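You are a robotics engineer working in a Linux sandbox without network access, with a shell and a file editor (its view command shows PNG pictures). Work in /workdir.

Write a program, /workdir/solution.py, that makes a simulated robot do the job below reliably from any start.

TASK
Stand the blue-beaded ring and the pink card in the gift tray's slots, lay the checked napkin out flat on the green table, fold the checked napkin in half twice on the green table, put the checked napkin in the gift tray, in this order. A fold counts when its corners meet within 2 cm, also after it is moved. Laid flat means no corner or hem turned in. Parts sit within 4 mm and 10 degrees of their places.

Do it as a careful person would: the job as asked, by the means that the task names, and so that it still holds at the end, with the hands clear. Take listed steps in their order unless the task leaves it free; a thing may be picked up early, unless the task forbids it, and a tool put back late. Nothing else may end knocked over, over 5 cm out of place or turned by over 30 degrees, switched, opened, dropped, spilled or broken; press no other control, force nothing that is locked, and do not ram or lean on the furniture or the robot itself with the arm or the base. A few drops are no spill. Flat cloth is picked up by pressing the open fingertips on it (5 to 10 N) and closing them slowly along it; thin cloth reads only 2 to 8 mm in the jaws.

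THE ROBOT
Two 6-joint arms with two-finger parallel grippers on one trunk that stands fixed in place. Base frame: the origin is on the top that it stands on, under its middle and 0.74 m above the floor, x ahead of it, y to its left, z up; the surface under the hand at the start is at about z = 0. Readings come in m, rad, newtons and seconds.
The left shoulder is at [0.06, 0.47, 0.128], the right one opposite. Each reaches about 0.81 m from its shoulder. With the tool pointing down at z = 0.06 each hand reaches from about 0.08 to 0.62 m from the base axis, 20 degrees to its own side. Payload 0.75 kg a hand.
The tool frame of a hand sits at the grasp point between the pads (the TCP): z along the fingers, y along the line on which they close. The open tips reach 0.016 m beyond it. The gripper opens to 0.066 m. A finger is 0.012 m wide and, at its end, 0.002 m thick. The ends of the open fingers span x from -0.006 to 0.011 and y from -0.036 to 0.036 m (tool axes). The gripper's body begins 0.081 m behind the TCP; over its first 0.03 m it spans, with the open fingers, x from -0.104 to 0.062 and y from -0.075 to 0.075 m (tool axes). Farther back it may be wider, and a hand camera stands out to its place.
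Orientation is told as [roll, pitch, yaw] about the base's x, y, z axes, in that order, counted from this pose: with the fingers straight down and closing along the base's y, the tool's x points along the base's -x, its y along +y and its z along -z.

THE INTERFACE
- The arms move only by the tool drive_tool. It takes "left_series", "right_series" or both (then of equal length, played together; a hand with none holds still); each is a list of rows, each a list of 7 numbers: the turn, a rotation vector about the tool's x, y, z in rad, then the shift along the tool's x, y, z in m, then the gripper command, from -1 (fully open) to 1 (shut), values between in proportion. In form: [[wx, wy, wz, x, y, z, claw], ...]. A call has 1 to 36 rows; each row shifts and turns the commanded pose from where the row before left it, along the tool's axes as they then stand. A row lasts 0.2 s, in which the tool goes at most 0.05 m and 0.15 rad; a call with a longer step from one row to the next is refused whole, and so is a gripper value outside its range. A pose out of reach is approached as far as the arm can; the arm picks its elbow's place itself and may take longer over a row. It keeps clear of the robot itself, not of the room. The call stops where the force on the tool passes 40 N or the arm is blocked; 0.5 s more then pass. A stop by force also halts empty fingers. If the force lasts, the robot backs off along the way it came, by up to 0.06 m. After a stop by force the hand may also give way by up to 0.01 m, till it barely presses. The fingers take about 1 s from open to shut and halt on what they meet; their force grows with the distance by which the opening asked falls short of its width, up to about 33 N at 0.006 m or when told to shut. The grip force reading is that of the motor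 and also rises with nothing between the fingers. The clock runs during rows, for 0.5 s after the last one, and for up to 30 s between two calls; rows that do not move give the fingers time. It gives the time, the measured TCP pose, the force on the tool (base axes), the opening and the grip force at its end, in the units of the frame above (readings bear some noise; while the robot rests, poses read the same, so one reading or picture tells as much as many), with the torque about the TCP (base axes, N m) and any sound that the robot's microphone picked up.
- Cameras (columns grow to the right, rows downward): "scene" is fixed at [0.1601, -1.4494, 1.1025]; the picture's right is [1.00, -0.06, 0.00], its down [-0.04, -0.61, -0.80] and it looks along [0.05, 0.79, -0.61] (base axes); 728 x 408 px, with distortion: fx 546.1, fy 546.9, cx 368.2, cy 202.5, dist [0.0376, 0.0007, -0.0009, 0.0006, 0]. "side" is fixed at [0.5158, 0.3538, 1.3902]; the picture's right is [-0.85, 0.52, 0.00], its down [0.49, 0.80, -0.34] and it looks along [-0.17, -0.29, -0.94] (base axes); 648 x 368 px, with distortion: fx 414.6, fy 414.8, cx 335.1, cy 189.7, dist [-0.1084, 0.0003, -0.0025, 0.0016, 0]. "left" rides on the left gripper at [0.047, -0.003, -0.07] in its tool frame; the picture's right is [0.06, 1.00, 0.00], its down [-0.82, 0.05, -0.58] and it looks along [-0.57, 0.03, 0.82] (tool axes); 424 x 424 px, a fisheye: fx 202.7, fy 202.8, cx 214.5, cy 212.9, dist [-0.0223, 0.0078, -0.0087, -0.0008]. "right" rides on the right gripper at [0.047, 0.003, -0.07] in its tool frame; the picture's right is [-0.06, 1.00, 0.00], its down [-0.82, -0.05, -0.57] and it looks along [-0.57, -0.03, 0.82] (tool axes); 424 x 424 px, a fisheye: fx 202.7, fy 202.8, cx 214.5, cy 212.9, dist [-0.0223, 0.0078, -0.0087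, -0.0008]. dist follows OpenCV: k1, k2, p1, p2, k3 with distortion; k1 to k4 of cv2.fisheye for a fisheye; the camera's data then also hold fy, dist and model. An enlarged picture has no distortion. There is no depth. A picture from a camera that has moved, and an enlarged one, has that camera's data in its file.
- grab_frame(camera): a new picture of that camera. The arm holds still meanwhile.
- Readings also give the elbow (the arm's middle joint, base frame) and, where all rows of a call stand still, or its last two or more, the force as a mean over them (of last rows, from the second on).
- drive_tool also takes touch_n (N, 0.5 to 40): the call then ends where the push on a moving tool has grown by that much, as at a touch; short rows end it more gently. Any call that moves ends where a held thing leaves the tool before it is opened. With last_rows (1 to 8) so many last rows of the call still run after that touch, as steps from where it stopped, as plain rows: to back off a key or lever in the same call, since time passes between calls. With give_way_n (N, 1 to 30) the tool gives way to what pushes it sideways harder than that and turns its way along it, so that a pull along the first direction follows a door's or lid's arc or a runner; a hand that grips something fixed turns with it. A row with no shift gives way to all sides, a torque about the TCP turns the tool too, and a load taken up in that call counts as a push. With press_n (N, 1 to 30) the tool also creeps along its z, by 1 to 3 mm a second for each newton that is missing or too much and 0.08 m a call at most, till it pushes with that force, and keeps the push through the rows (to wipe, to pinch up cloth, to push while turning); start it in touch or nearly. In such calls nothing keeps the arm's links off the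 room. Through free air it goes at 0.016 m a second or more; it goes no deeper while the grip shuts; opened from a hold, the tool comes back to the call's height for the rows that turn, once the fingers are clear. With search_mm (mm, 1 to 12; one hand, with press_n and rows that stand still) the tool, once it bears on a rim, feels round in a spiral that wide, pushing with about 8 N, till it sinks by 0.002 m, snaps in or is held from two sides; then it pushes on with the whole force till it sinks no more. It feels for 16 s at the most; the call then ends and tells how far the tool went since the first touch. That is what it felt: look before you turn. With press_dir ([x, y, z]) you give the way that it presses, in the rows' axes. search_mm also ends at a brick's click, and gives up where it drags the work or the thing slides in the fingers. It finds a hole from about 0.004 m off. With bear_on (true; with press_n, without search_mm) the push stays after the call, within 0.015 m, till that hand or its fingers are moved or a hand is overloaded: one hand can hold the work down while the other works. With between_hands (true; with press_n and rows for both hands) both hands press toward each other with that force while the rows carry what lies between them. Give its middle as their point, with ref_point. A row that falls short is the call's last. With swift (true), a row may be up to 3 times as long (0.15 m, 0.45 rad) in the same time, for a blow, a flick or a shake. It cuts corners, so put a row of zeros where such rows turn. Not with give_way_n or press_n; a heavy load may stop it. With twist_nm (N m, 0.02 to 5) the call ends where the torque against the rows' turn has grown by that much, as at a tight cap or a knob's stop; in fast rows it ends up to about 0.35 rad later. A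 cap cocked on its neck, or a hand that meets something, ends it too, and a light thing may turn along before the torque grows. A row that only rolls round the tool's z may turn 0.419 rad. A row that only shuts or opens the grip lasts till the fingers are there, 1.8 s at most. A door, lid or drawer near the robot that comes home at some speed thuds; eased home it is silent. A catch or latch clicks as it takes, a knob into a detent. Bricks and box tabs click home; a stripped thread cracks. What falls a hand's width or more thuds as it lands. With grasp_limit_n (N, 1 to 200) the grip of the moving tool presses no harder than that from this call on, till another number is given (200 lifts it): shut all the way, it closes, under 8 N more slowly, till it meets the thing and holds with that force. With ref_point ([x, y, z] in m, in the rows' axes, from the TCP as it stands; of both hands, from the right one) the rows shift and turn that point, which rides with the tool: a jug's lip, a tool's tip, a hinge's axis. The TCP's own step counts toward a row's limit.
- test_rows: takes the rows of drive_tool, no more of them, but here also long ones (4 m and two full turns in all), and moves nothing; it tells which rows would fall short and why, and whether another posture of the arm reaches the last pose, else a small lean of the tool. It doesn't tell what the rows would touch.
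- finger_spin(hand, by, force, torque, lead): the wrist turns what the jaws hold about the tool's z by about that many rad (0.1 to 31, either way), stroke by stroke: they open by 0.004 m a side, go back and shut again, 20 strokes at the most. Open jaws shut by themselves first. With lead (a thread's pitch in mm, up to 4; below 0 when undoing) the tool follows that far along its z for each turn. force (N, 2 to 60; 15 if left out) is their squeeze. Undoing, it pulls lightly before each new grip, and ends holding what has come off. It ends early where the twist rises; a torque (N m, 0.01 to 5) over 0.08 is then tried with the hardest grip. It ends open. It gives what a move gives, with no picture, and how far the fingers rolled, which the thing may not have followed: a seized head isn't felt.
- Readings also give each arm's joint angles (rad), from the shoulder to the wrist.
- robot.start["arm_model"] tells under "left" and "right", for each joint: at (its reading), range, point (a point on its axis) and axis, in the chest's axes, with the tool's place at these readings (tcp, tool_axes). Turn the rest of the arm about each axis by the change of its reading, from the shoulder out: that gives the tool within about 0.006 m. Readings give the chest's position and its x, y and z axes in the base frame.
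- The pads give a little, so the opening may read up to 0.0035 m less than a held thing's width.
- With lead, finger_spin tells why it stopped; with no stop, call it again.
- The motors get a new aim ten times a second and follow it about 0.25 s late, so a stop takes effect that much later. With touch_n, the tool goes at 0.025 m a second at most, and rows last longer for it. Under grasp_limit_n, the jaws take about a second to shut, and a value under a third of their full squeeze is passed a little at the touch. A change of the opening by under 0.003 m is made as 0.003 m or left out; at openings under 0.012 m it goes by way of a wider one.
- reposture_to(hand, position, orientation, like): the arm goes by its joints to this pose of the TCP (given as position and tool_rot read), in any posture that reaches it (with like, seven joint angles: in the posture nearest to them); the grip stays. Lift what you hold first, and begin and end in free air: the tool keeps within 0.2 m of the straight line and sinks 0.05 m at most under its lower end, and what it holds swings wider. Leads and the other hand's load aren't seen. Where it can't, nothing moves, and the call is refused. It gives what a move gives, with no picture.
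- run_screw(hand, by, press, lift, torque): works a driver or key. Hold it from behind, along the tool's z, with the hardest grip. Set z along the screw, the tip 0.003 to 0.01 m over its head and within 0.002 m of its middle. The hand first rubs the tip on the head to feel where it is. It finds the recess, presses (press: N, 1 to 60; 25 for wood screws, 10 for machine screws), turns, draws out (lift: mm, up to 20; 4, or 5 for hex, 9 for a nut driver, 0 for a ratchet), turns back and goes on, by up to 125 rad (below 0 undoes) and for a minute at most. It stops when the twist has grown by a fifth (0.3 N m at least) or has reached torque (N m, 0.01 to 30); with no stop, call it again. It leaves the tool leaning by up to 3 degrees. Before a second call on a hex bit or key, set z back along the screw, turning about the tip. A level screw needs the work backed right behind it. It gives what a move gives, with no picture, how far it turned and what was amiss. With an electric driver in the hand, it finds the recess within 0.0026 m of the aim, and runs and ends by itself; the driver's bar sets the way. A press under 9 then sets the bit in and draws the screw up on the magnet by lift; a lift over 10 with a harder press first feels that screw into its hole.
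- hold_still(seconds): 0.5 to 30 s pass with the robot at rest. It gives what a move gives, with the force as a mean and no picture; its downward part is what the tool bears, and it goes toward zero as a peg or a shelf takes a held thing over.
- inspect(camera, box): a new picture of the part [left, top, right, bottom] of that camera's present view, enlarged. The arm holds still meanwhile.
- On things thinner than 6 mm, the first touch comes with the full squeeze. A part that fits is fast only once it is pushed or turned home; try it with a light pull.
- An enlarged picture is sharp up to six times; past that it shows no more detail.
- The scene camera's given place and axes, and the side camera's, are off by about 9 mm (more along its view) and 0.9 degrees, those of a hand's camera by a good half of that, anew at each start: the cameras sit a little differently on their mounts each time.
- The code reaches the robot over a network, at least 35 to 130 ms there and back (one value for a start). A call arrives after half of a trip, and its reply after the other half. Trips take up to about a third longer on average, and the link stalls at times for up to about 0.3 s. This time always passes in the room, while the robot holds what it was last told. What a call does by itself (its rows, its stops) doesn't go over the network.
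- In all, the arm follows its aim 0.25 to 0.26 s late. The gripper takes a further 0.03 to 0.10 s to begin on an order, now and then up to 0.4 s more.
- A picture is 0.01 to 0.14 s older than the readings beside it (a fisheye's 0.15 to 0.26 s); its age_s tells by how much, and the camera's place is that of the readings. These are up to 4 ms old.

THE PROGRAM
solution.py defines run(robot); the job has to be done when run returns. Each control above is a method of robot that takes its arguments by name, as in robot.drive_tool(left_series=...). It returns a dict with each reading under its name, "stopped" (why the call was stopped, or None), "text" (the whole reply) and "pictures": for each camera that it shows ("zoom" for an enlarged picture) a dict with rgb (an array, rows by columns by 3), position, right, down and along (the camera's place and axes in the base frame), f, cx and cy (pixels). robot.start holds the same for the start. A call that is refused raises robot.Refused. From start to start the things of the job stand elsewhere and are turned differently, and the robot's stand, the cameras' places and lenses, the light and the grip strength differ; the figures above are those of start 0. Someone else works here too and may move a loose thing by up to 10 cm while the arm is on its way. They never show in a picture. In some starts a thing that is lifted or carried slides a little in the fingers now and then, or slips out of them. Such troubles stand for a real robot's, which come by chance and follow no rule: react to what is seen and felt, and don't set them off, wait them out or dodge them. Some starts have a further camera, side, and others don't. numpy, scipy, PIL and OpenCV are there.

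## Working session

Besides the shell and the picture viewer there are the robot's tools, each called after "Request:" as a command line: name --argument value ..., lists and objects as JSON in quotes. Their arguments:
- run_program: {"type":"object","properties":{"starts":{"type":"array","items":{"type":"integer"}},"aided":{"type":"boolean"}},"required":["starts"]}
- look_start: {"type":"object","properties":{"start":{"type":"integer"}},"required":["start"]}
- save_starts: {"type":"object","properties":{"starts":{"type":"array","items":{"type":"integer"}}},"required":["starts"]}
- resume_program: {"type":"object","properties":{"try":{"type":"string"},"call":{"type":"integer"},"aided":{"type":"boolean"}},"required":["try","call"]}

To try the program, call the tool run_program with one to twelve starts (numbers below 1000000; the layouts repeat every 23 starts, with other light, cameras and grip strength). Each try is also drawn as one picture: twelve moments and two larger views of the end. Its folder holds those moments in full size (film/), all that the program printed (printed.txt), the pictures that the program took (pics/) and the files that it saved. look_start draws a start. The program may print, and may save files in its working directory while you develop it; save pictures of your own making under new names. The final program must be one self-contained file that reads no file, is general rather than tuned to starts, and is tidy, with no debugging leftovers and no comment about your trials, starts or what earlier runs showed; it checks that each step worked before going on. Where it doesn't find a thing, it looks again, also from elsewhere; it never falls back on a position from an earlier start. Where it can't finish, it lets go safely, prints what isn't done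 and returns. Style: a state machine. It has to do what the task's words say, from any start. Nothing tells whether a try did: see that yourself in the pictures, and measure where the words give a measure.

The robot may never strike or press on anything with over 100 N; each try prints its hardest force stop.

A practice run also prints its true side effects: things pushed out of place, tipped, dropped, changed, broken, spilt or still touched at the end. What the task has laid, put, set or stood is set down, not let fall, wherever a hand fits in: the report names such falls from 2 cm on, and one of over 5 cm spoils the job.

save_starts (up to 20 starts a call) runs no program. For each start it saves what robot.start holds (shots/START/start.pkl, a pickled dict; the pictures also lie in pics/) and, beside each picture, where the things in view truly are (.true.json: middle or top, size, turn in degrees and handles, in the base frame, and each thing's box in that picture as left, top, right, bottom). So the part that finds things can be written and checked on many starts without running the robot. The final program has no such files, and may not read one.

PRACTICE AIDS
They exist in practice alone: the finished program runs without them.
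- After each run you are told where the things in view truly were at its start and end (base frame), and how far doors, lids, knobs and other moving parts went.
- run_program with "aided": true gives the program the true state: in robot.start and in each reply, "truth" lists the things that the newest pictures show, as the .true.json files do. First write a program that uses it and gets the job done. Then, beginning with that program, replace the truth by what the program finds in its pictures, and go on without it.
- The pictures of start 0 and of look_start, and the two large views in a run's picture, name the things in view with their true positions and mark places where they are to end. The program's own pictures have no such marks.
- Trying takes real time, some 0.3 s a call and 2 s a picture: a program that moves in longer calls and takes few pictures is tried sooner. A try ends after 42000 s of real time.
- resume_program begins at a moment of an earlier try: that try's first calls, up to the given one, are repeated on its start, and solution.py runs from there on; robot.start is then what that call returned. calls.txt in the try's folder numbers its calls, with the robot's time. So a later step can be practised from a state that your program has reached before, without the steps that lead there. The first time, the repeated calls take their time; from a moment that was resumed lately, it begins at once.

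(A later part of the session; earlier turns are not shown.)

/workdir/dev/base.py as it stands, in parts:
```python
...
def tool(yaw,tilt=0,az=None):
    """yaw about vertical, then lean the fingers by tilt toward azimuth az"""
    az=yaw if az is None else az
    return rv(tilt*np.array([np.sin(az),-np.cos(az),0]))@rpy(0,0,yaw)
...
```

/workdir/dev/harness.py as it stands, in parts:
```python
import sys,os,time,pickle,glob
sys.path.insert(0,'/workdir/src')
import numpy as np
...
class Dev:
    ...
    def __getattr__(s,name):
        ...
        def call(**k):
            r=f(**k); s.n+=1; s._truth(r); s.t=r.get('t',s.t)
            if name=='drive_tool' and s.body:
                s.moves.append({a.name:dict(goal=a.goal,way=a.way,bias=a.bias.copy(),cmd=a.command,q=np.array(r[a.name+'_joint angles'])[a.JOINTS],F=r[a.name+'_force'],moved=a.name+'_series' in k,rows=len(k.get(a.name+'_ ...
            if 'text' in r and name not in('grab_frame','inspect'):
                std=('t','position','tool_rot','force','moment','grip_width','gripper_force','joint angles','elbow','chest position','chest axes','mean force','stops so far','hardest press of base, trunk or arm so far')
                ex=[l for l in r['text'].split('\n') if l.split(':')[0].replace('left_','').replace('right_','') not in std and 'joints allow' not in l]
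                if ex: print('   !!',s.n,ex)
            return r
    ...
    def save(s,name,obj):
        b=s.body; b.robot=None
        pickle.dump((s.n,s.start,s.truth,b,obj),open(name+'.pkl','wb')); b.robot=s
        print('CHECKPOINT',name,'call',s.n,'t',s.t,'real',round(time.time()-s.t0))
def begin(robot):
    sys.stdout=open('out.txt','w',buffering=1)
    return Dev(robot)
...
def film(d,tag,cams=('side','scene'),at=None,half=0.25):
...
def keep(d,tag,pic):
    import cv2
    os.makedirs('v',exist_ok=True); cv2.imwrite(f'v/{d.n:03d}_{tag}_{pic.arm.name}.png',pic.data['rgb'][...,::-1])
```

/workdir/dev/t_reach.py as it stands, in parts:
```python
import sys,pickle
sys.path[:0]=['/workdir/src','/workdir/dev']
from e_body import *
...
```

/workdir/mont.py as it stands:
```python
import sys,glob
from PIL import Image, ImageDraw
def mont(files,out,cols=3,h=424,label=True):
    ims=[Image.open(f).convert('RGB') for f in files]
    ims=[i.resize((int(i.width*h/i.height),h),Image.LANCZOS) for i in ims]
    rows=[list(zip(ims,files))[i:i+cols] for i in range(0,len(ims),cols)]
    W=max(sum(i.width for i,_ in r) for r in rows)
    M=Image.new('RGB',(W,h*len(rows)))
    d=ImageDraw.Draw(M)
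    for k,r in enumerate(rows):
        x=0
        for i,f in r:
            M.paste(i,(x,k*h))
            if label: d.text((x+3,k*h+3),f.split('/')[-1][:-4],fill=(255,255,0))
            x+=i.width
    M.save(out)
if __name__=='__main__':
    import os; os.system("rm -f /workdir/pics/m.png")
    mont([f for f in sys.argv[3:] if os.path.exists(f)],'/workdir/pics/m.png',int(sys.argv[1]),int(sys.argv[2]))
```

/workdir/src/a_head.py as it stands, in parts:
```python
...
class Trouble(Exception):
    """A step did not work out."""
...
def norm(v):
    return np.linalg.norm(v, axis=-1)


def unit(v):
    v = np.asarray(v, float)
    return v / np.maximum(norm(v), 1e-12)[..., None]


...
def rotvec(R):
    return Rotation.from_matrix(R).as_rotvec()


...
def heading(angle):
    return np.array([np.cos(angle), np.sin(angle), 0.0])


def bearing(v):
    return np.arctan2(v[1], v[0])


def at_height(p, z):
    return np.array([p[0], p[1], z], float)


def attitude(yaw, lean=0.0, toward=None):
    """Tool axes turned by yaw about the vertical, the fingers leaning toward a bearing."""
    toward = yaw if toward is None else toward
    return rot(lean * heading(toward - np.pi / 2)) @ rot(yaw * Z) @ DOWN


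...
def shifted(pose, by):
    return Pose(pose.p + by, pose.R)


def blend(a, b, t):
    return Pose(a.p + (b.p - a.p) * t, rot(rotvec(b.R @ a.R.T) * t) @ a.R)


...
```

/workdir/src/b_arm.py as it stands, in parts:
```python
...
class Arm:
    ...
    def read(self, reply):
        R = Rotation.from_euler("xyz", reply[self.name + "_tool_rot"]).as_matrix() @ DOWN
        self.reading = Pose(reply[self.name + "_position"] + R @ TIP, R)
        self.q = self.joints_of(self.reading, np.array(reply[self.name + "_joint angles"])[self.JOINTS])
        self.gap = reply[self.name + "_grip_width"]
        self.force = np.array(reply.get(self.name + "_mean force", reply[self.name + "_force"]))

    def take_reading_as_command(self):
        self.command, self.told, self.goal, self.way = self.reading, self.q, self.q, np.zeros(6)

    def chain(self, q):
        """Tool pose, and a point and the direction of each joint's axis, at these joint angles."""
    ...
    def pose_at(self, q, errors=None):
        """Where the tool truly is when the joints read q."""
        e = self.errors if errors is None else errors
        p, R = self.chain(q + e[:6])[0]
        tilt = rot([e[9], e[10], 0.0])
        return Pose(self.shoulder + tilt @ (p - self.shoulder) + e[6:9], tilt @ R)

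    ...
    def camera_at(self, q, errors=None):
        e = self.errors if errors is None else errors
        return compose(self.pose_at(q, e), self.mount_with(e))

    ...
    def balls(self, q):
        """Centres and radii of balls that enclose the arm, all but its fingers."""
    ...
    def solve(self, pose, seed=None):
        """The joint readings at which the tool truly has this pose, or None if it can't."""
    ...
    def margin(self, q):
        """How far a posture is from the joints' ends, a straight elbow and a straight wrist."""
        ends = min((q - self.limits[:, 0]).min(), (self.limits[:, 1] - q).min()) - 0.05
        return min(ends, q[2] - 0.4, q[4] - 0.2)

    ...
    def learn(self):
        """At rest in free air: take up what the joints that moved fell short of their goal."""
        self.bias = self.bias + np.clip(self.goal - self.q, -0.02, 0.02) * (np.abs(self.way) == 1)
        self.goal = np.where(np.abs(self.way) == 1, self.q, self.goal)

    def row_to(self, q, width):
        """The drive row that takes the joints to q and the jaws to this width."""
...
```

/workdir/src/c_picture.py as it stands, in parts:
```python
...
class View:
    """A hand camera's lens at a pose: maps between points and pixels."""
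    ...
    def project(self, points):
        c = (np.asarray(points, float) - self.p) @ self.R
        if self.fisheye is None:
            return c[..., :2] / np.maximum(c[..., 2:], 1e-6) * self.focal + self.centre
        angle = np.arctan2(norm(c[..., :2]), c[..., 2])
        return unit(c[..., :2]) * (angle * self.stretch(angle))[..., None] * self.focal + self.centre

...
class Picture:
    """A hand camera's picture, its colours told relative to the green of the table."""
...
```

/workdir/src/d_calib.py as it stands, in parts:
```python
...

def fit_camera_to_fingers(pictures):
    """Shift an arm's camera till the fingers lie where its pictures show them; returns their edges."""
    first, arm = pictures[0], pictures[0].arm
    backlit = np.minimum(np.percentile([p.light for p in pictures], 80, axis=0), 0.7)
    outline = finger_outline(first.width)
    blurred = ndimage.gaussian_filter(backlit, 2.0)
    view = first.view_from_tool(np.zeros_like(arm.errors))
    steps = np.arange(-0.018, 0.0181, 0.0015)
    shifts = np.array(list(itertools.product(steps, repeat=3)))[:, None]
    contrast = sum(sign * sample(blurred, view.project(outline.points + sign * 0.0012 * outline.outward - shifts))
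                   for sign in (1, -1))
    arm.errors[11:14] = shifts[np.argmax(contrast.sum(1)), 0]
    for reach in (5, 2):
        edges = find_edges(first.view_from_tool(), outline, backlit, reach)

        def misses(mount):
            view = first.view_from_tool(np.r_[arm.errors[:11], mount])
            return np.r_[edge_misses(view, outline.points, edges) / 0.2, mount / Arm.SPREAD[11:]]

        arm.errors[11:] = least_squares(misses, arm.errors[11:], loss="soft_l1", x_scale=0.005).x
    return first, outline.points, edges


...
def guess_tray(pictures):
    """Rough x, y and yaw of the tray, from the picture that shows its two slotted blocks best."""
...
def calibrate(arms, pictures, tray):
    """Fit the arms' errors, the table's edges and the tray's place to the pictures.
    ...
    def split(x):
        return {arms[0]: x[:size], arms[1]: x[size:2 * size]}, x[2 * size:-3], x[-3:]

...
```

```bash
cd /workdir; cat > src/e_body.py <<'EOF'
from d_calib import *

# ---------------------------------------------------------------------------- motion

ROW_SHIFT, ROW_TURN, ROWS = 0.032, 0.11, 36     # longest row that is planned, and rows in a call

Box = namedtuple("Box", "centre yaw size top")


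class Stopped(Trouble):
    """The robot ended a move early."""


class Room:
    """What the arms have to keep clear of. Walls may rise from the table's far and left edges."""

    def __init__(self):
        self.table = np.array([0.0, 0.72, 0.57, 0.07, 0.6])
        self.boxes = {"mast": Box(np.zeros(3), 0.0, (0.1, 0.1), 1.0)}

    def distance(self, points, skip=()):
        """How far points are from the walls and the things on the table."""
        gaps = [self.table[1 + k] - 0.005 - points @ heading(self.table[0] + k * np.pi / 2) for k in (0, 1)]
        for name, box in self.boxes.items():
            if name not in skip:
                local = (points - at_height(box.centre, 0)) @ rot(box.yaw * Z)
                beyond = np.abs(local) - [box.size[0] / 2, box.size[1] / 2, box.top]
                gaps.append(norm(np.maximum(beyond, 0)) + np.minimum(beyond.max(-1), 0))
        return np.min(gaps, axis=0)

    def clearance(self, arm, q):
        centres, radii = arm.balls(q)
        return (np.minimum(self.distance(centres), centres[:, 2]) - radii).min()


class Body:
    """Moves both arms by poses that the hands truly are to have, and takes pictures."""

    def __init__(self, robot):
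        self.robot = robot
        self.left, self.right = self.arms = [Arm(robot.start, name) for name in ("left", "right")]
        self.room = Room()
        self.greens = {}

    def other(self, arm):
        return self.right if arm is self.left else self.left

    def note(self, reply):
        for arm in self.arms:
            arm.read(reply)
        return reply

    def synchronise(self, arm):
        """Make the arm's commanded pose known, by sending it to where it is."""
        p, R = arm.reading
        turn = Rotation.from_matrix(R @ DOWN).as_euler("xyz")
        arm.take_reading_as_command()
        self.note(self.robot.reposture_to(hand=arm.name, position=(p - R @ TIP).tolist(),
                                          orientation=turn.tolist(), like=np.insert(arm.q, 2, 0.0).tolist()))

    def best(self, arm, poses, near=None):
        """The one of these poses that the arm takes with most ease and room, and its joint angles."""
        near, choices = arm.goal if near is None else near, []
        for pose in poses:
            q = arm.solve(pose)
            room = -1 if q is None else self.room.clearance(arm, q)
            if room > 0.003:
                cost = (np.exp(-room / 0.015) + np.exp(-arm.margin(q) / 0.15) + 0.5 * (1 + pose.R[2, 2])
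                        + 0.1 * norm(q - near) + 0.02 * q[5] ** 2)
                choices.append((cost, pose, q))
        if not choices:
            raise Trouble(f"the {arm.name} hand has no room at {np.round(poses[0].p, 3)}")
        return min(choices, key=lambda choice: choice[0])[1:]

    def play(self, tracks, free=True, **options):
        """Run tracks, each a list of joint angles and openings; a short one waits at its end."""
        length = max(len(track) for track in tracks.values())
        for first in range(0, length, ROWS):
            rows = range(first, min(first + ROWS, length))
            series = {arm.name + "_series": [arm.row_to(*track[min(i, len(track) - 1)]) for i in rows]
                      for arm, track in tracks.items()}
            reply = self.note(self.robot.drive_tool(**series, **options))
            if reply["stopped"] or "approached as far as" in reply["text"]:
                for arm in self.arms:
                    arm.take_reading_as_command()
                raise Stopped(reply["stopped"] or "a row fell short")
        for arm in tracks if free else ():
            arm.learn()

    @staticmethod
    def rows_between(a, b, step=ROW_SHIFT):
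        return int(max(1, np.ceil(norm(b.p - a.p) / step), np.ceil(norm(rotvec(b.R @ a.R.T)) / ROW_TURN)))

    def track(self, arm, poses, width=None):
        q, track = arm.goal, []
        least = min(0.0, self.room.clearance(arm, q) - 0.002)
        for pose in poses:
            q = arm.solve(pose, q)
            if q is None or self.room.clearance(arm, q) < least:
                raise Trouble(f"the {arm.name} hand can't pass {np.round(pose.p, 3)}")
            track.append((q, arm.width if width is None else width))
        return track

    def follow(self, paths, step=ROW_SHIFT, widths=None, rest=0, **options):
        """Take the hands in straight lines through lists of poses that are equally long."""
        corners = {arm: [arm.aim] + list(path) for arm, path in paths.items()}
        poses = {arm: [] for arm in paths}
        for k in range(min(len(path) for path in paths.values())):
            count = max(self.rows_between(*corner[k:k + 2], step) for corner in corners.values())
            for arm, corner in corners.items():
                poses[arm] += [blend(*corner[k:k + 2], (i + 1) / count) for i in range(count)]
        self.play({arm: self.track(arm, path + path[-1:] * rest, (widths or {}).get(arm))
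                   for arm, path in poses.items()}, **options)

    def move(self, poses, **options):
        self.follow({arm: [pose] for arm, pose in poses.items()}, **options)

    def swing(self, postures, widths=None, rest=0):
        """Take the arms to these joint angles, each joint at an even pace."""
        count = 1
        for arm, q in postures.items():
            way = [arm.pose_at(arm.goal + (q - arm.goal) * t) for t in np.linspace(0, 1, 11)]
            pace = max(max(norm(b.p - a.p) / ROW_SHIFT, norm(rotvec(b.R @ a.R.T)) / ROW_TURN)
                       for a, b in zip(way, way[1:]))
            count = max(count, int(np.ceil(10 * pace)))
        self.play({arm: [(arm.goal + (q - arm.goal) * min(1, (i + 1) / count), (widths or {}).get(arm, arm.width))
                         for i in range(count + rest)] for arm, q in postures.items()})

    def settle(self, poses, tolerance=0.001, tries=3):
        """Move in free air, and correct till the fingertips are within a tolerance."""
        for _ in range(tries):
            poses = {arm: pose for arm, pose in poses.items() if norm(arm.pose.p - pose.p) > tolerance}
            if poses:
                self.move(poses, rest=1)

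    def bear_down(self, poses, force):
        """From just above, bring the fingertips down on what lies at these poses and press on it."""
        for arm in poses:
            arm.push = -force * Z
        for _ in range(6):
            self.move(poses, step=0.008, rest=1, free=False)
            poses = {arm: Pose(at_height(pose.p, arm.pose.p[2]), pose.R) for arm, pose in poses.items()
                     if abs(arm.pose.p[2] - pose.p[2]) > 0.002}
            if not poses:
                return
        raise Trouble("the fingertips found nothing to bear on")

    def grip(self, widths, pace=None, **options):
        """Set the openings; with a pace, by about so much in each row."""
        count = 1 if pace is None else max(1, int(max(abs(w - arm.width) for arm, w in widths.items()) / pace))
        self.play({arm: [(arm.goal + 0.0003 * ((count - 1 - i) % 2), arm.width + (w - arm.width) * (i + 1) / count)
                         for i in range(count)] for arm, w in widths.items()}, free=False, **options)

    def look(self, arm):
        data = self.robot.grab_frame(camera=arm.name)["pictures"][arm.name]
        return Picture(arm, data, self.greens.get(arm))

    def zoom(self, arm, point, radius):
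        """An enlarged picture of a ball around a point."""
        view = View(self.robot.start["pictures"][arm.name], arm.camera_at(arm.q))
        half = view.focal[0] * np.arctan2(radius, norm(point - view.p))
        box = np.clip(view.project(point) + [[-half], [half]], 0, 2 * view.centre.min())
        data = self.robot.inspect(camera=arm.name, box=[int(v) for v in box.ravel()])["pictures"]["zoom"]
        return Picture(arm, data, self.greens.get(arm))


# Tips' x, y (toward the arm's own side) and z, the tool's yaw (inward) and lean, and the lean's bearing.
SURVEY = {"left": [(0.38, 0.33, 0.24, 0.3, 0.0, 0.3), (0.33, 0.34, 0.18, -0.9, 0.0, 0.0),
                   (0.36, 0.25, 0.16, 0.9, -0.3, 0.9), (0.30, 0.22, 0.20, 2.3, -0.1, 0.9),
                   (0.24, 0.12, 0.17, 2.6, 0.2, 2.0), (0.33, 0.00, 0.20, 1.5, 0.35, 1.2),
                   (0.42, -0.08, 0.15, 1.3, 0.75, 1.0), (0.27, -0.12, 0.16, 1.0, 0.7, 1.2)],
          "right": [(0.36, 0.16, 0.22, 0.9, 0.3, 0.9), (0.27, 0.14, 0.17, 2.4, 0.0, 0.9),
                    (0.26, 0.36, 0.24, 0.0, -0.2, 0.5), (0.38, 0.30, 0.14, -0.7, 0.0, 0.0),
                    (0.31, 0.32, 0.17, 0.9, -0.35, 0.6), (0.45, 0.36, 0.19, 0.1, -0.1, 0.3),
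                    (0.33, 0.42, 0.20, -1.4, 0.2, -0.8), (0.42, 0.42, 0.13, 2.0, 0.3, 1.5)]}


def survey(body):
    """Pictures of the table from a round of postures."""
    pictures = []
    for stop in zip(*(SURVEY[arm.name] for arm in body.arms)):
        postures = {}
        for arm, (x, y, z, yaw, lean, toward) in zip(body.arms, stop):
            postures[arm] = arm.solve(Pose(np.array([x, arm.side * y, z]),
                                           attitude(-arm.side * yaw, lean, -arm.side * toward)))
        body.swing(postures, widths={arm: OPEN for arm in body.arms}, rest=1)
        pictures += [body.look(arm) for arm in body.arms]
    return pictures
EOF
cat > dev/fake.py <<'EOF'
"""a kinematic stand-in for the robot: checks that plans run"""
import sys,pickle,json,glob
sys.path[:0]=['/workdir/src','/workdir/dev']
from e_body import *
class Fake:
    class Refused(Exception): pass
    def __init__(s,k):
        s.start=pickle.load(open(f'/workdir/shots/{k}/start.pkl','rb')); s.t=0
        T={}
        for f in glob.glob(f'/workdir/shots/{k}/**/*.true.json',recursive=True):
            j=json.load(open(f)); j=j if isinstance(j,list) else j.get('things',j)
            for t in j: T[t['name']+('_top' if 'top' in t else '')]=t
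        s.start['truth']=list(T.values())
        s.arms={n:Arm(s.start,n) for n in('left','right')}; s.q={n:a.q for n,a in s.arms.items()}; s.cmd={n:a.reading for n,a in s.arms.items()}; s.w={n:OPEN for n in s.arms}
        s.body=None
    def reply(s,**k):
        r=dict(stopped=None,text='',t=s.t,pictures={},**k)
        for n,a in s.arms.items():
            q=s.q[n]
            if s.body: q=getattr(s.body,n).goal
            p,R=a.chain(q)[0]
            r[n+'_position']=list(p-R@TIP); r[n+'_tool_rot']=list(Rotation.from_matrix(R@DOWN).as_euler('xyz')); r[n+'_joint angles']=list(np.insert(q,2,0)); r[n+'_grip_width']=max(s.w[n],0.003); r[n+'_force']=[0,0,0]
        return r
    def drive_tool(s,**k):
        for n,a in s.arms.items():
            for r in k.get(n+'_series',[]):
                r=np.array(r); assert norm(r[:3])<=0.15 and norm(r[3:6])<=0.05 and abs(r[6])<=1,r
                s.w[n]=(1-r[6])/2*OPEN
        s.t+=0.6+0.2*max(len(v) for n,v in k.items() if n.endswith('series'))
        return s.reply()
    def reposture_to(s,**k): return s.reply()
    def hold_still(s,seconds): s.t+=seconds; return s.reply()
    def grab_frame(s,camera):
        r=s.reply(); r['pictures'][camera]=s.start['pictures'][camera]; return r
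    def inspect(s,camera,box):
        r=s.reply(); r['pictures']['zoom']=s.start['pictures'][camera]; return r
EOF
cat > dev/aided.py <<'EOF'
from harness import *
from e_body import *
def room_from_truth(b,d):
    for k in ('blue-beaded ring','pink card','ring block','card stand','gift tray'):
        t=d.truth.get(k)
        if t: b.room.boxes[k]=Box(np.array(t['centre']),np.radians(t['yaw']),t['size'][:2],t['foot_top_z'][1])
def boot(robot):
    d=begin(robot); b=d.body=Body(d)
    fake=type(robot).__name__=='Fake'
    if fake: robot.body=b; sys.stdout=sys.__stdout__
    for a in b.arms: b.synchronise(a)
    pics=survey(b)
    if fake:
        t=d.truth['green table_top']['top']; table=np.array([0,0.745,t[1]+0.62,0.08,0.62-t[1]]); tray=np.r_[d.truth['gift tray']['centre'][:2],0]; m=0
    else:
        tray=guess_tray(pics); table,tray,m=calibrate(b.arms,pics,tray)
    for a in b.arms: b.greens[a]=np.median([p.green for p in pics if p.arm is a],0)
    b.room.table=table; room_from_truth(b,d)
    print(table,tray,m)
    return d,b,pics,tray
def natural(b,arm,p,roll=0.0,leans=np.arange(0,1.65,0.1)):
    t=bearing(np.array(p)-arm.shoulder)
    return b.best(arm,[Pose(np.array(p,float),attitude(t,l)@rot(roll*Z)) for l in leans])
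def pinch_poses(p,along,leans=np.arange(-0.7,0.71,0.1)):
    return [Pose(np.array(p,float),attitude(y,l)) for y in(along,along+np.pi) for l in leans]
def pinch(d,b,poses,opening=0.036,force=7,pace=0.0045,tag=None):
    b.swing({a:a.solve(shifted(P,0.10*Z)) if a.solve(shifted(P,0.10*Z)) is not None else a.solve(shifted(P,0.06*Z)) for a,P in poses.items()},widths={a:opening for a in poses})
    b.move({a:shifted(P,0.02*Z) for a,P in poses.items()},rest=1)
    print(' hover',[a.pose.p-P.p for a,P in poses.items()],[a.force for a in poses])
    n=d.n; b.bear_down(poses,force)
    print(' press',d.n-n,[a.pose.p-P.p for a,P in poses.items()],[a.force for a in poses])
    if tag:
        for a in poses: keep(d,tag+'_press',b.look(a))
    t=d.t; b.grip({a:0 for a in poses},pace=pace); g=[a.gap for a in poses]; b.grip({a:0 for a in poses})
    print(' shut',g,[a.gap for a in poses],round(d.t-t,1))
    if tag:
        for a in poses: keep(d,tag+'_shut',b.look(a))
    for a in poses: a.push=np.zeros(3)
def nap(d,tag=''):
    t=d.truth['checked napkin']; print(tag,'t',d.t,'call',d.n,'real',round(time.time()-d.t0),t.get('own_corners'),t.get('lies_open'),t.get('top_z'))
    return np.array(t['own_corners']),np.array(t['centre'])
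EOF
cat > solution.py <<'EOF'
import sys; sys.path.insert(0,'/workdir/dev')
from aided import *
def run(robot):
    try: go(robot)
    except Exception:
        import traceback; traceback.print_exc(file=sys.stdout)
def go(robot):
    d,b,pics,tray=boot(robot); L,R=b.arms
    k=int(os.getcwd().split('start')[-1]) if 'start' in os.getcwd() else 0
    b.swing({L:natural(b,L,[0.38,0.25,0.2])[1],R:natural(b,R,[0.3,-0.3,0.2])[1]},rest=1)
    keep(d,'heap',b.look(L))
    d.save('calib',(pics,tray))
    C,c=nap(d,'heap'); out=unit(at_height(C[3]-c,0)); p=at_height(C[3]-0.02*out,0.002)
    P,q=b.best(L,pinch_poses(p,bearing(out)))
    pinch(d,b,{L:P},pace=[0.0045,0.009,None][k%3],tag='A')
    b.move({L:shifted(P,0.05*Z)},step=0.025); print('gap',L.gap)
    roll=L.goal[5]*np.sign(L.axes[5]@L.tool.R[:,2]); print('roll',roll)
    N=lambda p,r=0: natural(b,L,p,r)[0]
    b.follow({L:[N([0.48,0.25,0.25],roll/2),N([0.45,0.1,0.47])]},step=0.03,rest=2); print('gap',L.gap)
    nap(d,'hang'); film(d,'hang',at=[0.45,0.1,0.25],half=0.3,cams=('side',))
    for p,yaw in(([0.40,-0.08,0.22],1.2),([0.28,-0.06,0.22],0.7)):
        b.swing({R:R.solve(Pose(np.array(p),attitude(yaw,0.35)))},rest=1); keep(d,'hang',b.look(R)); nap(d,'hang')
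    b.swing({R:natural(b,R,[0.3,-0.3,0.2])[1]})
    ways=[([0.25,0.0,0.46],[0.63,0.12,0.015]),([0.42,-0.03,0.46],[0.52,0.38,0.015])]
    for i,(T,E) in enumerate(ways):
        T,E=np.array(T),np.array(E)
        b.follow({L:[N(T),N(T+(E-T)*[0.3,0.3,0.5]),N(T+(E-T)*[0.7,0.7,0.9]),N(E)]},step=0.03,rest=1)
        film(d,f'kite{i}',at=(T+E)/2*[1,1,0],half=0.25,cams=('side',)); C,c=nap(d,f'kite{i}'); print('gap',L.gap)
        d.save(f'kite{i}',None)
        if i==0: b.follow({L:[N([0.55,0.08,0.25])]},step=0.03)
    pickle.dump(d.moves,open('moves.pkl','wb'))
EOF
cat > dev/dry.py <<'EOF'
import sys,os; sys.path[:0]=['/workdir','/workdir/dev']
from fake import *
import solution
os.makedirs('/tmp/dry',exist_ok=True); os.chdir('/tmp/dry')
for k in map(int,sys.argv[1:]):
    print('=== start',k); solution.run(Fake(k))
EOF
time python3 dev/dry.py 1 3 4 5 7 8 9 10 11 13 16 18 | grep -v "^ \(hover\|press\|shut\)\|^hang\|^kite\|^gap\|^heap\|^\[" | cut -c1-200 | grep -v "File\|\^\|~" | head -70
```

```text
=== start 1
   !! 1 ['']
   !! 2 ['']
   !! 3 ['']
   !! 6 ['']
   !! 9 ['']
   !! 12 ['']
   !! 15 ['']
   !! 18 ['']
   !! 21 ['']
   !! 24 ['']
   !! 27 ['']
CHECKPOINT calib call 28 t 36.800000000000004 real 1
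   !! 29 ['']
   !! 30 ['']
   !! 31 ['']
   !! 33 ['']
   !! 34 ['']
   !! 36 ['']
roll -0.7499533071659072
   !! 37 ['']
   !! 39 ['']
   !! 41 ['']
   !! 43 ['']
   !! 44 ['']
CHECKPOINT kite0 call 45 t 65.4 real 2
   !! 46 ['']
   !! 47 ['']
CHECKPOINT kite1 call 48 t 75.20000000000002 real 3
=== start 3
   !! 1 ['']
   !! 2 ['']
   !! 3 ['']
   !! 6 ['']
   !! 9 ['']
   !! 12 ['']
   !! 15 ['']
   !! 18 ['']
   !! 21 ['']
   !! 24 ['']
   !! 27 ['']
CHECKPOINT calib call 28 t 36.800000000000004 real 1
   !! 29 ['']
   !! 30 ['']
   !! 31 ['']
   !! 33 ['']
   !! 34 ['']
   !! 36 ['']
roll -1.19355892271305
   !! 37 ['']
   !! 39 ['']
   !! 41 ['']
   !! 43 ['']
   !! 44 ['']
CHECKPOINT kite0 call 45 t 67.2 real 2
   !! 46 ['']
   !! 47 ['']
CHECKPOINT kite1 call 48 t 77.00000000000001 real 2
=== start 4
   !! 1 ['']
   !! 2 ['']
   !! 3 ['']
   !! 6 ['']
   !! 9 ['']
   !! 12 ['']
   !! 15 ['']
   !! 18 ['']
   !! 21 ['']
   !! 24 ['']
   !! 27 ['']
real	0m29.036s
user	0m25.975s
sys	0m1.833s
```

```bash
cd /workdir; sed -i "s/if l.split(':')\[0\]/if l and l.split(':')[0]/" dev/harness.py; python3 dev/dry.py 1 3 4 5 7 8 9 10 11 13 16 18 | grep "===\|Trouble\|Error\|kite1 call\|in go" | cut -c1-200
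```

```text
=== start 1
CHECKPOINT kite1 call 48 t 75.20000000000002 real 2
=== start 3
CHECKPOINT kite1 call 48 t 77.00000000000001 real 2
=== start 4
CHECKPOINT kite1 call 48 t 74.00000000000001 real 2
=== start 5
CHECKPOINT kite1 call 48 t 75.00000000000001 real 2
=== start 7
CHECKPOINT kite1 call 48 t 75.00000000000001 real 2
=== start 8
CHECKPOINT kite1 call 48 t 74.20000000000002 real 2
=== start 9
CHECKPOINT kite1 call 48 t 75.80000000000001 real 2
=== start 10
CHECKPOINT kite1 call 48 t 76.60000000000001 real 2
=== start 11
CHECKPOINT kite1 call 48 t 74.80000000000001 real 2
=== start 13
CHECKPOINT kite1 call 48 t 75.20000000000002 real 2
=== start 16
CHECKPOINT kite1 call 48 t 75.60000000000001 real 2
=== start 18
CHECKPOINT kite1 call 48 t 74.00000000000001 real 3
```

Request:
run_program --starts '[1,3,4,5,7,8,9,10,11,13,16,18]' --aided true

```text
start 1: the program ran to its end; ended at 87 s after 48 calls; force stops 0; side effects: gift napkin is still touched; picture: runs/007_start1/film.png
truly, at the start (base frame, m): blue-beaded ring middle [0.123, 0.258, 0.038], turned 68.0 degrees; pink card middle [0.28, 0.432, 0.038], turned -94.0 degrees; checked napkin middle [0.452, 0.355, 0.023], its own corners [[0.337, 0.378, 0.01], [0.406, 0.282, 0.001], [0.412, 0.3, 0.028], [0.568, 0.451, 0.001]], 21% lying open; green table top [0.33, 0.005, 0.0], turned -90.0 degrees; gift tray top [0.305, -0.33, 0.005], turned -90.0 degrees; gift tray middle [0.33, -0.33, 0.016], turned -90.0 degrees; card stand middle [0.281, 0.431, 0.013], turned -94.0 degrees; ring block middle [0.21, 0.275, 0.015], turned -90.0 degrees; fretwork pane middle [0.142, -0.7, 0.053], turned 0.0 degrees; fretwork pane middle [0.142, -0.75, 0.053], turned 0.0 degrees; pink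 votive middle [0.28, -0.85, 0.03], turned -90.0 degrees; pane block middle [0.142, -0.775, 0.013], turned -90.0 degrees
truly, at the end (base frame, m): blue-beaded ring middle [0.123, 0.258, 0.038], turned 68.0 degrees; pink card middle [0.28, 0.432, 0.038], turned -94.0 degrees; checked napkin middle [0.474, 0.228, 0.008], its own corners [[0.409, 0.137, 0.016], [0.459, 0.035, 0.004], [0.391, 0.159, 0.006], [0.521, 0.358, 0.001]], 44% lying open; green table top [0.33, 0.005, 0.0], turned -90.0 degrees; gift tray top [0.305, -0.33, 0.005], turned -90.0 degrees; gift tray middle [0.33, -0.33, 0.016], turned -90.0 degrees; card stand middle [0.281, 0.431, 0.013], turned -94.0 degrees; ring block middle [0.21, 0.275, 0.015], turned -90.0 degrees

start 3: the program ran to its end; ended at 91 s after 49 calls; force stops 0; side effects: gift napkin is still touched; picture: runs/007_start3/film.png
truly, at the start (base frame, m): blue-beaded ring middle [0.13, 0.253, 0.038], turned 119.0 degrees; pink card middle [0.211, 0.435, 0.038], turned -80.0 degrees; checked napkin middle [0.406, 0.308, 0.025], its own corners [[0.299, 0.316, 0.018], [0.372, 0.226, 0.001], [0.402, 0.239, 0.015], [0.446, 0.439, 0.005]], 20% lying open; green table top [0.33, 0.005, 0.0], turned -90.0 degrees; gift tray top [0.305, -0.33, 0.005], turned -90.0 degrees; gift tray middle [0.33, -0.33, 0.016], turned -90.0 degrees; ring block middle [0.21, 0.275, 0.015], turned -90.0 degrees; card stand middle [0.212, 0.435, 0.013], turned -80.0 degrees; fretwork pane middle [0.142, -0.7, 0.053], turned 0.0 degrees; fretwork pane middle [0.142, -0.75, 0.053], turned 0.0 degrees; pink votive middle [0.28, -0.85, 0.03], turned -90.0 degrees; pane block middle [0.142, -0.775, 0.013], turned -90.0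 degrees; fretwork pane middle [0.142, -0.8, 0.053], turned 0.0 degrees
truly, at the end (base frame, m): blue-beaded ring middle [0.13, 0.253, 0.038], turned 119.0 degrees; pink card middle [0.211, 0.435, 0.038], turned -80.0 degrees; checked napkin middle [0.444, 0.187, 0.011], its own corners [[0.44, 0.086, 0.001], [0.382, 0.001, 0.003], [0.458, 0.134, 0.001], [0.54, 0.372, 0.006]], 43% lying open; green table top [0.33, 0.005, 0.0], turned -90.0 degrees; gift tray top [0.305, -0.33, 0.005], turned -90.0 degrees; gift tray middle [0.33, -0.33, 0.016], turned -90.0 degrees; card stand middle [0.212, 0.435, 0.013], turned -80.0 degrees; ring block middle [0.21, 0.275, 0.015], turned -90.0 degrees

start 4: the program ran to its end; ended at 86 s after 49 calls; force stops 0; side effects: gift napkin is still touched; picture: runs/007_start4/film.png
truly, at the start (base frame, m): blue-beaded ring middle [0.125, 0.227, 0.038], turned 142.0 degrees; pink card middle [0.256, 0.366, 0.038], turned -102.0 degrees; checked napkin middle [0.385, 0.222, 0.023], its own corners [[0.283, 0.286, 0.006], [0.314, 0.166, 0.001], [0.331, 0.191, 0.015], [0.466, 0.284, 0.001]], 22% lying open; green table top [0.33, -0.045, 0.0], turned -90.0 degrees; gift tray top [0.305, -0.38, 0.005], turned -90.0 degrees; card stand middle [0.257, 0.366, 0.013], turned -102.0 degrees; ring block middle [0.21, 0.225, 0.015], turned -90.0 degrees; gift tray middle [0.33, -0.38, 0.016], turned -90.0 degrees
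truly, at the end (base frame, m): blue-beaded ring middle [0.125, 0.227, 0.038], turned 142.0 degrees; pink card middle [0.256, 0.366, 0.038], turned -102.0 degrees; checked napkin middle [0.463, 0.228, 0.013], its own corners [[0.408, 0.171, 0.001], [0.459, 0.071, 0.001], [0.529, 0.1, 0.001], [0.456, 0.333, 0.003]], 43% lying open; green table top [0.33, -0.045, 0.0], turned -90.0 degrees; gift tray top [0.305, -0.38, 0.005], turned -90.0 degrees; gift tray middle [0.33, -0.38, 0.016], turned -90.0 degrees; card stand middle [0.257, 0.366, 0.013], turned -102.0 degrees; ring block middle [0.21, 0.225, 0.015], turned -90.0 degrees

start 5: the program ran to its end; ended at 85 s after 49 calls; force stops 0; side effects: gift napkin is still touched; picture: runs/007_start5/film.png
truly, at the start (base frame, m): blue-beaded ring middle [0.07, 0.119, 0.038], turned 49.0 degrees; pink card middle [0.17, 0.267, 0.038], turned -89.0 degrees; checked napkin middle [0.372, 0.411, 0.024], its own corners [[0.279, 0.392, 0.015], [0.359, 0.33, 0.001], [0.353, 0.35, 0.013], [0.389, 0.557, 0.005]], 21% lying open; green table top [0.33, 0.005, 0.0], turned -90.0 degrees; gift tray top [0.305, -0.33, 0.005], turned -90.0 degrees; card stand middle [0.171, 0.267, 0.013], turned -89.0 degrees; ring block middle [0.047, 0.214, 0.015], turned -52.0 degrees; gift tray middle [0.33, -0.33, 0.016], turned -90.0 degrees
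truly, at the end (base frame, m): blue-beaded ring middle [0.07, 0.119, 0.038], turned 49.0 degrees; pink card middle [0.17, 0.267, 0.038], turned -89.0 degrees; checked napkin middle [0.493, 0.196, 0.011], its own corners [[0.493, 0.172, 0.002], [0.502, 0.002, 0.001], [0.452, 0.163, 0.002], [0.504, 0.376, 0.005]], 40% lying open; green table top [0.33, 0.005, 0.0], turned -90.0 degrees; gift tray top [0.305, -0.33, 0.005], turned -90.0 degrees; gift tray middle [0.33, -0.33, 0.016], turned -90.0 degrees; card stand middle [0.171, 0.267, 0.013], turned -89.0 degrees

start 7: the program ran to its end; ended at 84 s after 48 calls; force stops 0; side effects: gift napkin is still touched; picture: runs/007_start7/film.png
truly, at the start (base frame, m): blue-beaded ring middle [0.242, 0.183, 0.038], turned -169.0 degrees; pink card middle [0.23, 0.407, 0.038], turned -85.0 degrees; checked napkin middle [0.437, 0.374, 0.023], its own corners [[0.34, 0.39, 0.002], [0.407, 0.3, 0.001], [0.397, 0.301, 0.001], [0.528, 0.487, 0.002]], 21% lying open; green table top [0.33, 0.005, 0.0], turned -90.0 degrees; gift tray top [0.305, -0.33, 0.005], turned -90.0 degrees; ring block middle [0.21, 0.275, 0.015], turned -90.0 degrees; card stand middle [0.231, 0.407, 0.013], turned -85.0 degrees; gift tray middle [0.33, -0.33, 0.016], turned -90.0 degrees
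truly, at the end (base frame, m): blue-beaded ring middle [0.242, 0.183, 0.038], turned -169.0 degrees; pink card middle [0.23, 0.407, 0.038], turned -85.0 degrees; checked napkin middle [0.481, 0.235, 0.012], its own corners [[0.428, 0.142, 0.003], [0.469, 0.054, 0.003], [0.484, 0.143, 0.003], [0.534, 0.371, 0.001]], 36% lying open; green table top [0.33, 0.005, 0.0], turned -90.0 degrees; gift tray top [0.305, -0.33, 0.005], turned -90.0 degrees; gift tray middle [0.33, -0.33, 0.016], turned -90.0 degrees; card stand middle [0.231, 0.407, 0.013], turned -85.0 degrees; ring block middle [0.21, 0.275, 0.015], turned -90.0 degrees

start 8: the program ran to its end; ended at 85 s after 49 calls; force stops 0; side effects: none; picture: runs/007_start8/film.png
truly, at the start (base frame, m): blue-beaded ring middle [0.132, 0.288, 0.038], turned -132.0 degrees; pink card middle [0.243, 0.39, 0.038], turned -93.0 degrees; checked napkin middle [0.349, 0.3, 0.021], its own corners [[0.257, 0.347, 0.001], [0.293, 0.229, 0.001], [0.301, 0.239, 0.002], [0.465, 0.389, 0.003]], 23% lying open; green table top [0.33, 0.005, 0.0], turned -90.0 degrees; gift tray top [0.305, -0.33, 0.005], turned -90.0 degrees; card stand middle [0.244, 0.39, 0.013], turned -93.0 degrees; ring block middle [0.21, 0.275, 0.015], turned -90.0 degrees; gift tray middle [0.33, -0.33, 0.016], turned -90.0 degrees
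truly, at the end (base frame, m): blue-beaded ring middle [0.132, 0.288, 0.038], turned -132.0 degrees; pink card middle [0.243, 0.39, 0.038], turned -93.0 degrees; checked napkin middle [0.35, 0.302, 0.021], its own corners [[0.257, 0.347, 0.001], [0.293, 0.229, 0.001], [0.302, 0.24, 0.002], [0.472, 0.384, 0.001]], 23% lying open; green table top [0.33, 0.005, 0.0], turned -90.0 degrees; gift tray top [0.305, -0.33, 0.005], turned -90.0 degrees; gift tray middle [0.33, -0.33, 0.016], turned -90.0 degrees; card stand middle [0.244, 0.39, 0.013], turned -93.0 degrees; ring block middle [0.21, 0.275, 0.015], turned -90.0 degrees

start 9: the program ran to its end; ended at 88 s after 49 calls; force stops 0; side effects: gift napkin is still touched; picture: runs/007_start9/film.png
truly, at the start (base frame, m): blue-beaded ring middle [0.111, 0.293, 0.038], turned -3.0 degrees; pink card middle [0.261, 0.431, 0.038], turned -65.0 degrees; checked napkin middle [0.443, 0.343, 0.025], its own corners [[0.343, 0.37, 0.004], [0.403, 0.275, 0.001], [0.416, 0.253, 0.051], [0.518, 0.458, 0.002]], 23% lying open; green table top [0.33, 0.005, 0.0], turned -90.0 degrees; gift tray top [0.305, -0.33, 0.005], turned -90.0 degrees; gift tray middle [0.33, -0.33, 0.016], turned -90.0 degrees; card stand middle [0.262, 0.432, 0.013], turned -65.0 degrees; ring block middle [0.21, 0.275, 0.015], turned -90.0 degrees; fretwork pane middle [0.142, -0.7, 0.053], turned 0.0 degrees; fretwork pane middle [0.142, -0.75, 0.053], turned 0.0 degrees; pink votive middle [0.28, -0.85, 0.03], turned -90.0 degrees; pane block middle [0.142, -0.775, 0.013], turned -90.0 degrees; fretwork pane middle [0.142, -0.8, 0.053], turned 0.0 degrees
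truly, at the end (base frame, m): blue-beaded ring middle [0.111, 0.293, 0.038], turned -3.0 degrees; pink card middle [0.261, 0.431, 0.038], turned -65.0 degrees; checked napkin middle [0.443, 0.347, 0.023], its own corners [[0.341, 0.373, 0.001], [0.403, 0.275, 0.001], [0.422, 0.254, 0.01], [0.514, 0.465, 0.001]], 24% lying open; green table top [0.33, 0.005, 0.0], turned -90.0 degrees; gift tray top [0.305, -0.33, 0.005], turned -90.0 degrees; gift tray middle [0.33, -0.33, 0.016], turned -90.0 degrees; card stand middle [0.262, 0.432, 0.013], turned -65.0 degrees; ring block middle [0.21, 0.275, 0.015], turned -90.0 degrees

start 10: the program ran to its end; ended at 91 s after 49 calls; force stops 0; side effects: gift napkin is still touched; picture: runs/007_start10/film.png
truly, at the start (base frame, m): blue-beaded ring middle [0.138, 0.327, 0.038], turned 104.0 degrees; pink card middle [0.226, 0.39, 0.038], turned -91.0 degrees; checked napkin middle [0.428, 0.384, 0.025], its own corners [[0.331, 0.381, 0.003], [0.4, 0.299, 0.001], [0.395, 0.3, 0.001], [0.485, 0.504, 0.001]], 21% lying open; green table top [0.33, 0.005, 0.0], turned -90.0 degrees; gift tray top [0.305, -0.33, 0.005], turned -90.0 degrees; gift tray middle [0.33, -0.33, 0.016], turned -90.0 degrees; card stand middle [0.227, 0.39, 0.013], turned -91.0 degrees; ring block middle [0.21, 0.275, 0.015], turned -90.0 degrees; fretwork pane middle [0.142, -0.7, 0.053], turned 0.0 degrees; fretwork pane middle [0.142, -0.75, 0.053], turned 0.0 degrees; pink votive middle [0.28, -0.85, 0.03], turned -90.0 degrees; pane block middle [0.142, -0.775, 0.013], turned -90.0 degrees; fretwork pane middle [0.142, -0.8, 0.053], turned 0.0 degrees
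truly, at the end (base frame, m): blue-beaded ring middle [0.138, 0.327, 0.038], turned 104.0 degrees; pink card middle [0.226, 0.39, 0.038], turned -91.0 degrees; checked napkin middle [0.464, 0.196, 0.017], its own corners [[0.473, 0.05, 0.017], [0.394, 0.069, 0.001], [0.502, 0.206, 0.001], [0.52, 0.381, 0.01]], 34% lying open; green table top [0.33, 0.005, 0.0], turned -90.0 degrees; gift tray top [0.305, -0.33, 0.005], turned -90.0 degrees; gift tray middle [0.33, -0.33, 0.016], turned -90.0 degrees; card stand middle [0.227, 0.39, 0.013], turned -91.0 degrees; ring block middle [0.21, 0.275, 0.015], turned -90.0 degrees

start 11: the program ran to its end; ended at 86 s after 49 calls; force stops 0; side effects: gift napkin is still touched; picture: runs/007_start11/film.png
truly, at the start (base frame, m): blue-beaded ring middle [0.014, 0.226, 0.038], turned 5.0 degrees; pink card middle [0.165, 0.298, 0.038], turned -79.0 degrees; checked napkin middle [0.397, 0.376, 0.025], its own corners [[0.309, 0.441, 0.011], [0.313, 0.323, 0.001], [0.364, 0.337, 0.031], [0.504, 0.446, 0.001]], 21% lying open; green table top [0.33, 0.005, 0.0], turned -90.0 degrees; gift tray top [0.305, -0.33, 0.005], turned -90.0 degrees; gift tray middle [0.33, -0.33, 0.016], turned -90.0 degrees; card stand middle [0.166, 0.298, 0.013], turned -79.0 degrees; fretwork pane middle [0.142, -0.7, 0.053], turned 0.0 degrees; fretwork pane middle [0.142, -0.75, 0.053], turned 0.0 degrees; ring block middle [0.077, 0.227, 0.015], turned -97.0 degrees; pink votive middle [0.28, -0.85, 0.03], turned -90.0 degrees; pane block middle [0.142, -0.775, 0.013], turned -90.0 degrees; fretwork pane middle [0.142, -0.8, 0.053], turned 0.0 degrees
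truly, at the end (base frame, m): blue-beaded ring middle [0.014, 0.226, 0.038], turned 5.0 degrees; pink card middle [0.165, 0.298, 0.038], turned -79.0 degrees; checked napkin middle [0.468, 0.232, 0.014], its own corners [[0.433, 0.116, 0.001], [0.433, 0.07, 0.004], [0.42, 0.174, 0.013], [0.516, 0.389, 0.018]], 31% lying open; green table top [0.33, 0.005, 0.0], turned -90.0 degrees; gift tray top [0.305, -0.33, 0.005], turned -90.0 degrees; gift tray middle [0.33, -0.33, 0.016], turned -90.0 degrees; card stand middle [0.166, 0.298, 0.013], turned -79.0 degrees

start 13: the program ran to its end; ended at 88 s after 49 calls; force stops 0; side effects: gift napkin is still touched; picture: runs/007_start13/film.png
truly, at the start (base frame, m): blue-beaded ring middle [0.105, 0.123, 0.038], turned 71.0 degrees; pink card middle [0.221, 0.31, 0.038], turned -123.0 degrees; checked napkin middle [0.398, 0.346, 0.023], its own corners [[0.303, 0.371, 0.016], [0.363, 0.281, 0.001], [0.351, 0.29, 0.002], [0.479, 0.46, 0.001]], 21% lying open; green table top [0.33, 0.005, 0.0], turned -90.0 degrees; gift tray top [0.305, -0.33, 0.005], turned -90.0 degrees; card stand middle [0.222, 0.31, 0.013], turned -123.0 degrees; ring block middle [0.087, 0.204, 0.015], turned -108.0 degrees; gift tray middle [0.33, -0.33, 0.016], turned -90.0 degrees
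truly, at the end (base frame, m): blue-beaded ring middle [0.105, 0.123, 0.038], turned 71.0 degrees; pink card middle [0.221, 0.31, 0.038], turned -123.0 degrees; checked napkin middle [0.447, 0.231, 0.01], its own corners [[0.425, 0.155, 0.001], [0.375, 0.095, 0.005], [0.458, 0.138, 0.003], [0.543, 0.397, 0.008]], 36% lying open; green table top [0.33, 0.005, 0.0], turned -90.0 degrees; gift tray top [0.305, -0.33, 0.005], turned -90.0 degrees; gift tray middle [0.33, -0.33, 0.016], turned -90.0 degrees; card stand middle [0.222, 0.31, 0.013], turned -123.0 degrees

start 16: the program ran to its end; ended at 91 s after 49 calls; force stops 0; side effects: gift napkin is still touched; picture: runs/007_start16/film.png
truly, at the start (base frame, m): blue-beaded ring middle [0.129, 0.232, 0.038], turned -4.0 degrees; pink card middle [0.18, 0.417, 0.038], turned -123.0 degrees; checked napkin middle [0.391, 0.37, 0.023], its own corners [[0.298, 0.409, 0.031], [0.341, 0.32, 0.001], [0.354, 0.296, 0.045], [0.473, 0.469, 0.001]], 24% lying open; green table top [0.33, 0.005, 0.0], turned -90.0 degrees; gift tray top [0.305, -0.33, 0.005], turned -90.0 degrees; gift tray middle [0.33, -0.33, 0.016], turned -90.0 degrees; ring block middle [0.21, 0.275, 0.015], turned -90.0 degrees; card stand middle [0.181, 0.416, 0.013], turned -123.0 degrees; fretwork pane middle [0.142, -0.7, 0.053], turned 0.0 degrees; fretwork pane middle [0.142, -0.75, 0.053], turned 0.0 degrees; pink votive middle [0.28, -0.85, 0.03], turned -90.0 degrees; pane block middle [0.142, -0.775, 0.013], turned -90.0 degrees; fretwork pane middle [0.142, -0.8, 0.053], turned 0.0 degrees
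truly, at the end (base frame, m): blue-beaded ring middle [0.129, 0.232, 0.038], turned -4.0 degrees; pink card middle [0.18, 0.417, 0.038], turned -123.0 degrees; checked napkin middle [0.462, 0.201, 0.019], its own corners [[0.511, 0.186, 0.001], [0.423, 0.012, 0.001], [0.464, 0.129, 0.05], [0.532, 0.393, 0.001]], 37% lying open; green table top [0.33, 0.005, 0.0], turned -90.0 degrees; gift tray top [0.305, -0.33, 0.005], turned -90.0 degrees; gift tray middle [0.33, -0.33, 0.016], turned -90.0 degrees; ring block middle [0.21, 0.275, 0.015], turned -90.0 degrees; card stand middle [0.181, 0.416, 0.013], turned -123.0 degrees

start 18: the program ran to its end; ended at 86 s after 48 calls; force stops 0; side effects: none; picture: runs/007_start18/film.png
truly, at the start (base frame, m): blue-beaded ring middle [0.115, 0.335, 0.038], turned -174.0 degrees; pink card middle [0.235, 0.383, 0.038], turned -79.0 degrees; checked napkin middle [0.355, 0.204, 0.019], its own corners [[0.243, 0.252, 0.004], [0.309, 0.145, 0.001], [0.301, 0.096, 0.001], [0.473, 0.299, 0.005]], 29% lying open; green table top [0.33, -0.045, 0.0], turned -90.0 degrees; gift tray top [0.305, -0.38, 0.005], turned -90.0 degrees; card stand middle [0.236, 0.384, 0.013], turned -79.0 degrees; ring block middle [0.21, 0.225, 0.015], turned -90.0 degrees; gift tray middle [0.33, -0.38, 0.016], turned -90.0 degrees
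truly, at the end (base frame, m): blue-beaded ring middle [0.115, 0.335, 0.038], turned -174.0 degrees; pink card middle [0.235, 0.383, 0.038], turned -79.0 degrees; checked napkin middle [0.355, 0.204, 0.019], its own corners [[0.243, 0.252, 0.004], [0.309, 0.145, 0.001], [0.301, 0.096, 0.001], [0.473, 0.299, 0.005]], 29% lying open; green table top [0.33, -0.045, 0.0], turned -90.0 degrees; gift tray top [0.305, -0.38, 0.005], turned -90.0 degrees; gift tray middle [0.33, -0.38, 0.016], turned -90.0 degrees; card stand middle [0.236, 0.384, 0.013], turned -79.0 degrees; ring block middle [0.21, 0.225, 0.015], turned -90.0 degrees
```

```bash
cd /workdir; for k in 1 3 4 5 7 8 9 10 11 13 16 18; do echo "== $k $(grep -h 'press\|shut\|^gap\|!!' runs/007_start$k/out.txt | sed 's/array//g; s/[][(),]//g; s/  */ /g' | tr '\n' '|' | cut -c1-330) $(grep -h 'CHECKPOINT' runs/007_start$k/out.txt | awk '{print $6,$8}' | tr '\n' ' ')"; done; python3 mont.py 6 300 runs/007_start{1,3,4,5,7,10,11,13,16}/v/*kite?_side.png
```

```text
== 1  press 1 -0.0005 -0.0005 0.0004 1.2 -0.6 14.8| shut 0.0079 0.0079 2.3|gap 0.0033|gap 0.0036|gap 0.0033|gap 0.0033| 47.9 168 76.8 409 87.0 493 
== 3  press 2 -0.0005 -0.0002 0.0027 0.1 -0.2 -0.1| shut 0.0022 0.0022 3.1|gap 0.0022|gap 0.0022|gap 0.0022|gap 0.0022| 47.0 143 79.9 388 90.4 467 
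== 4  press 2 0.0014 0.0001 0.006 0.7 -0.3 0.5| shut 0.0014 0.0014 2.3|gap 0.0014|gap 0.0014|gap 0.0014|gap 0.0014| 46.3 168 75.9 398 86.1 478 
== 5  press 2 -0.0004 -0.0017 0.0048 -0.2 2.9 1.9| shut 0.0048 0.0048 2.1|gap 0.0017|gap 0.0017|gap 0.0017|gap 0.0017| 44.8 150 75.0 387 85.2 471 
== 7  press 1 0.0001 0.0001 0.0011 0. 0. 14.8| shut 0.0026 0.0026 2.1|gap 0.0026|gap 0.0023|gap 0.0023|gap 0.0023| 44.9 132 74.1 376 84.2 464 
== 8  press 2 -0.0006 -0.0005 0.0025 3.9 0.1 3.9| shut 0.0 0.0 2.2|gap 0.0|gap 0.0|gap 0.0|gap 0.0| 45.8 162 75.1 272 85.3 296 
== 9  press 2 0.0001 -0.0012 0.0038 1.7 1. 2.9| shut 0.0 0.0 3.2|gap 0.0|gap 0.0|gap 0.0|gap 0.0| 46.6 164 78.1 302 88.3 331 
== 10  press 2 -0.0024 0.0006 0.003 1.7 0.9 0.5| shut 0.0018 0.0018 2.5|gap 0.0018|gap 0.0018|gap 0.0018|gap 0.0018| 48.4 145 80.5 378 91.0 456 
== 11  press 2 -0.0023 0.0002 -0.0029 0.6 0. 15.5| shut 0.0022 0.0022 2.0|gap 0.002|gap 0.002|gap 0.002|gap 0.002| 46.5 142 75.8 376 86.0 455 
== 13  press 2 -0.0013 0.001 0.0049 -3.4 0.1 -2. | shut 0.0019 0.0019 2.2|gap 0.0019|gap 0.0019|gap 0.0019|gap 0.0019| 47.0 166 77.2 410 87.5 492 
== 16  press 2 0.0009 0.0037 0.0038 -3.3 -0.3 -1.6| shut 0.0019 0.0019 3.0|gap 0.0019|gap 0.0019|gap 0.0019|gap 0.0019| 48.5 144 80.3 407 90.9 500 
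== 18  press 1 -0.0025 0.0007 0.0001 -1.5 0.7 17.2| shut 0.0 0.0 3.2|gap 0.0|gap 0.0|gap 0.0|gap 0.0| 45.8 140 75.4 221 85.8 246 
```

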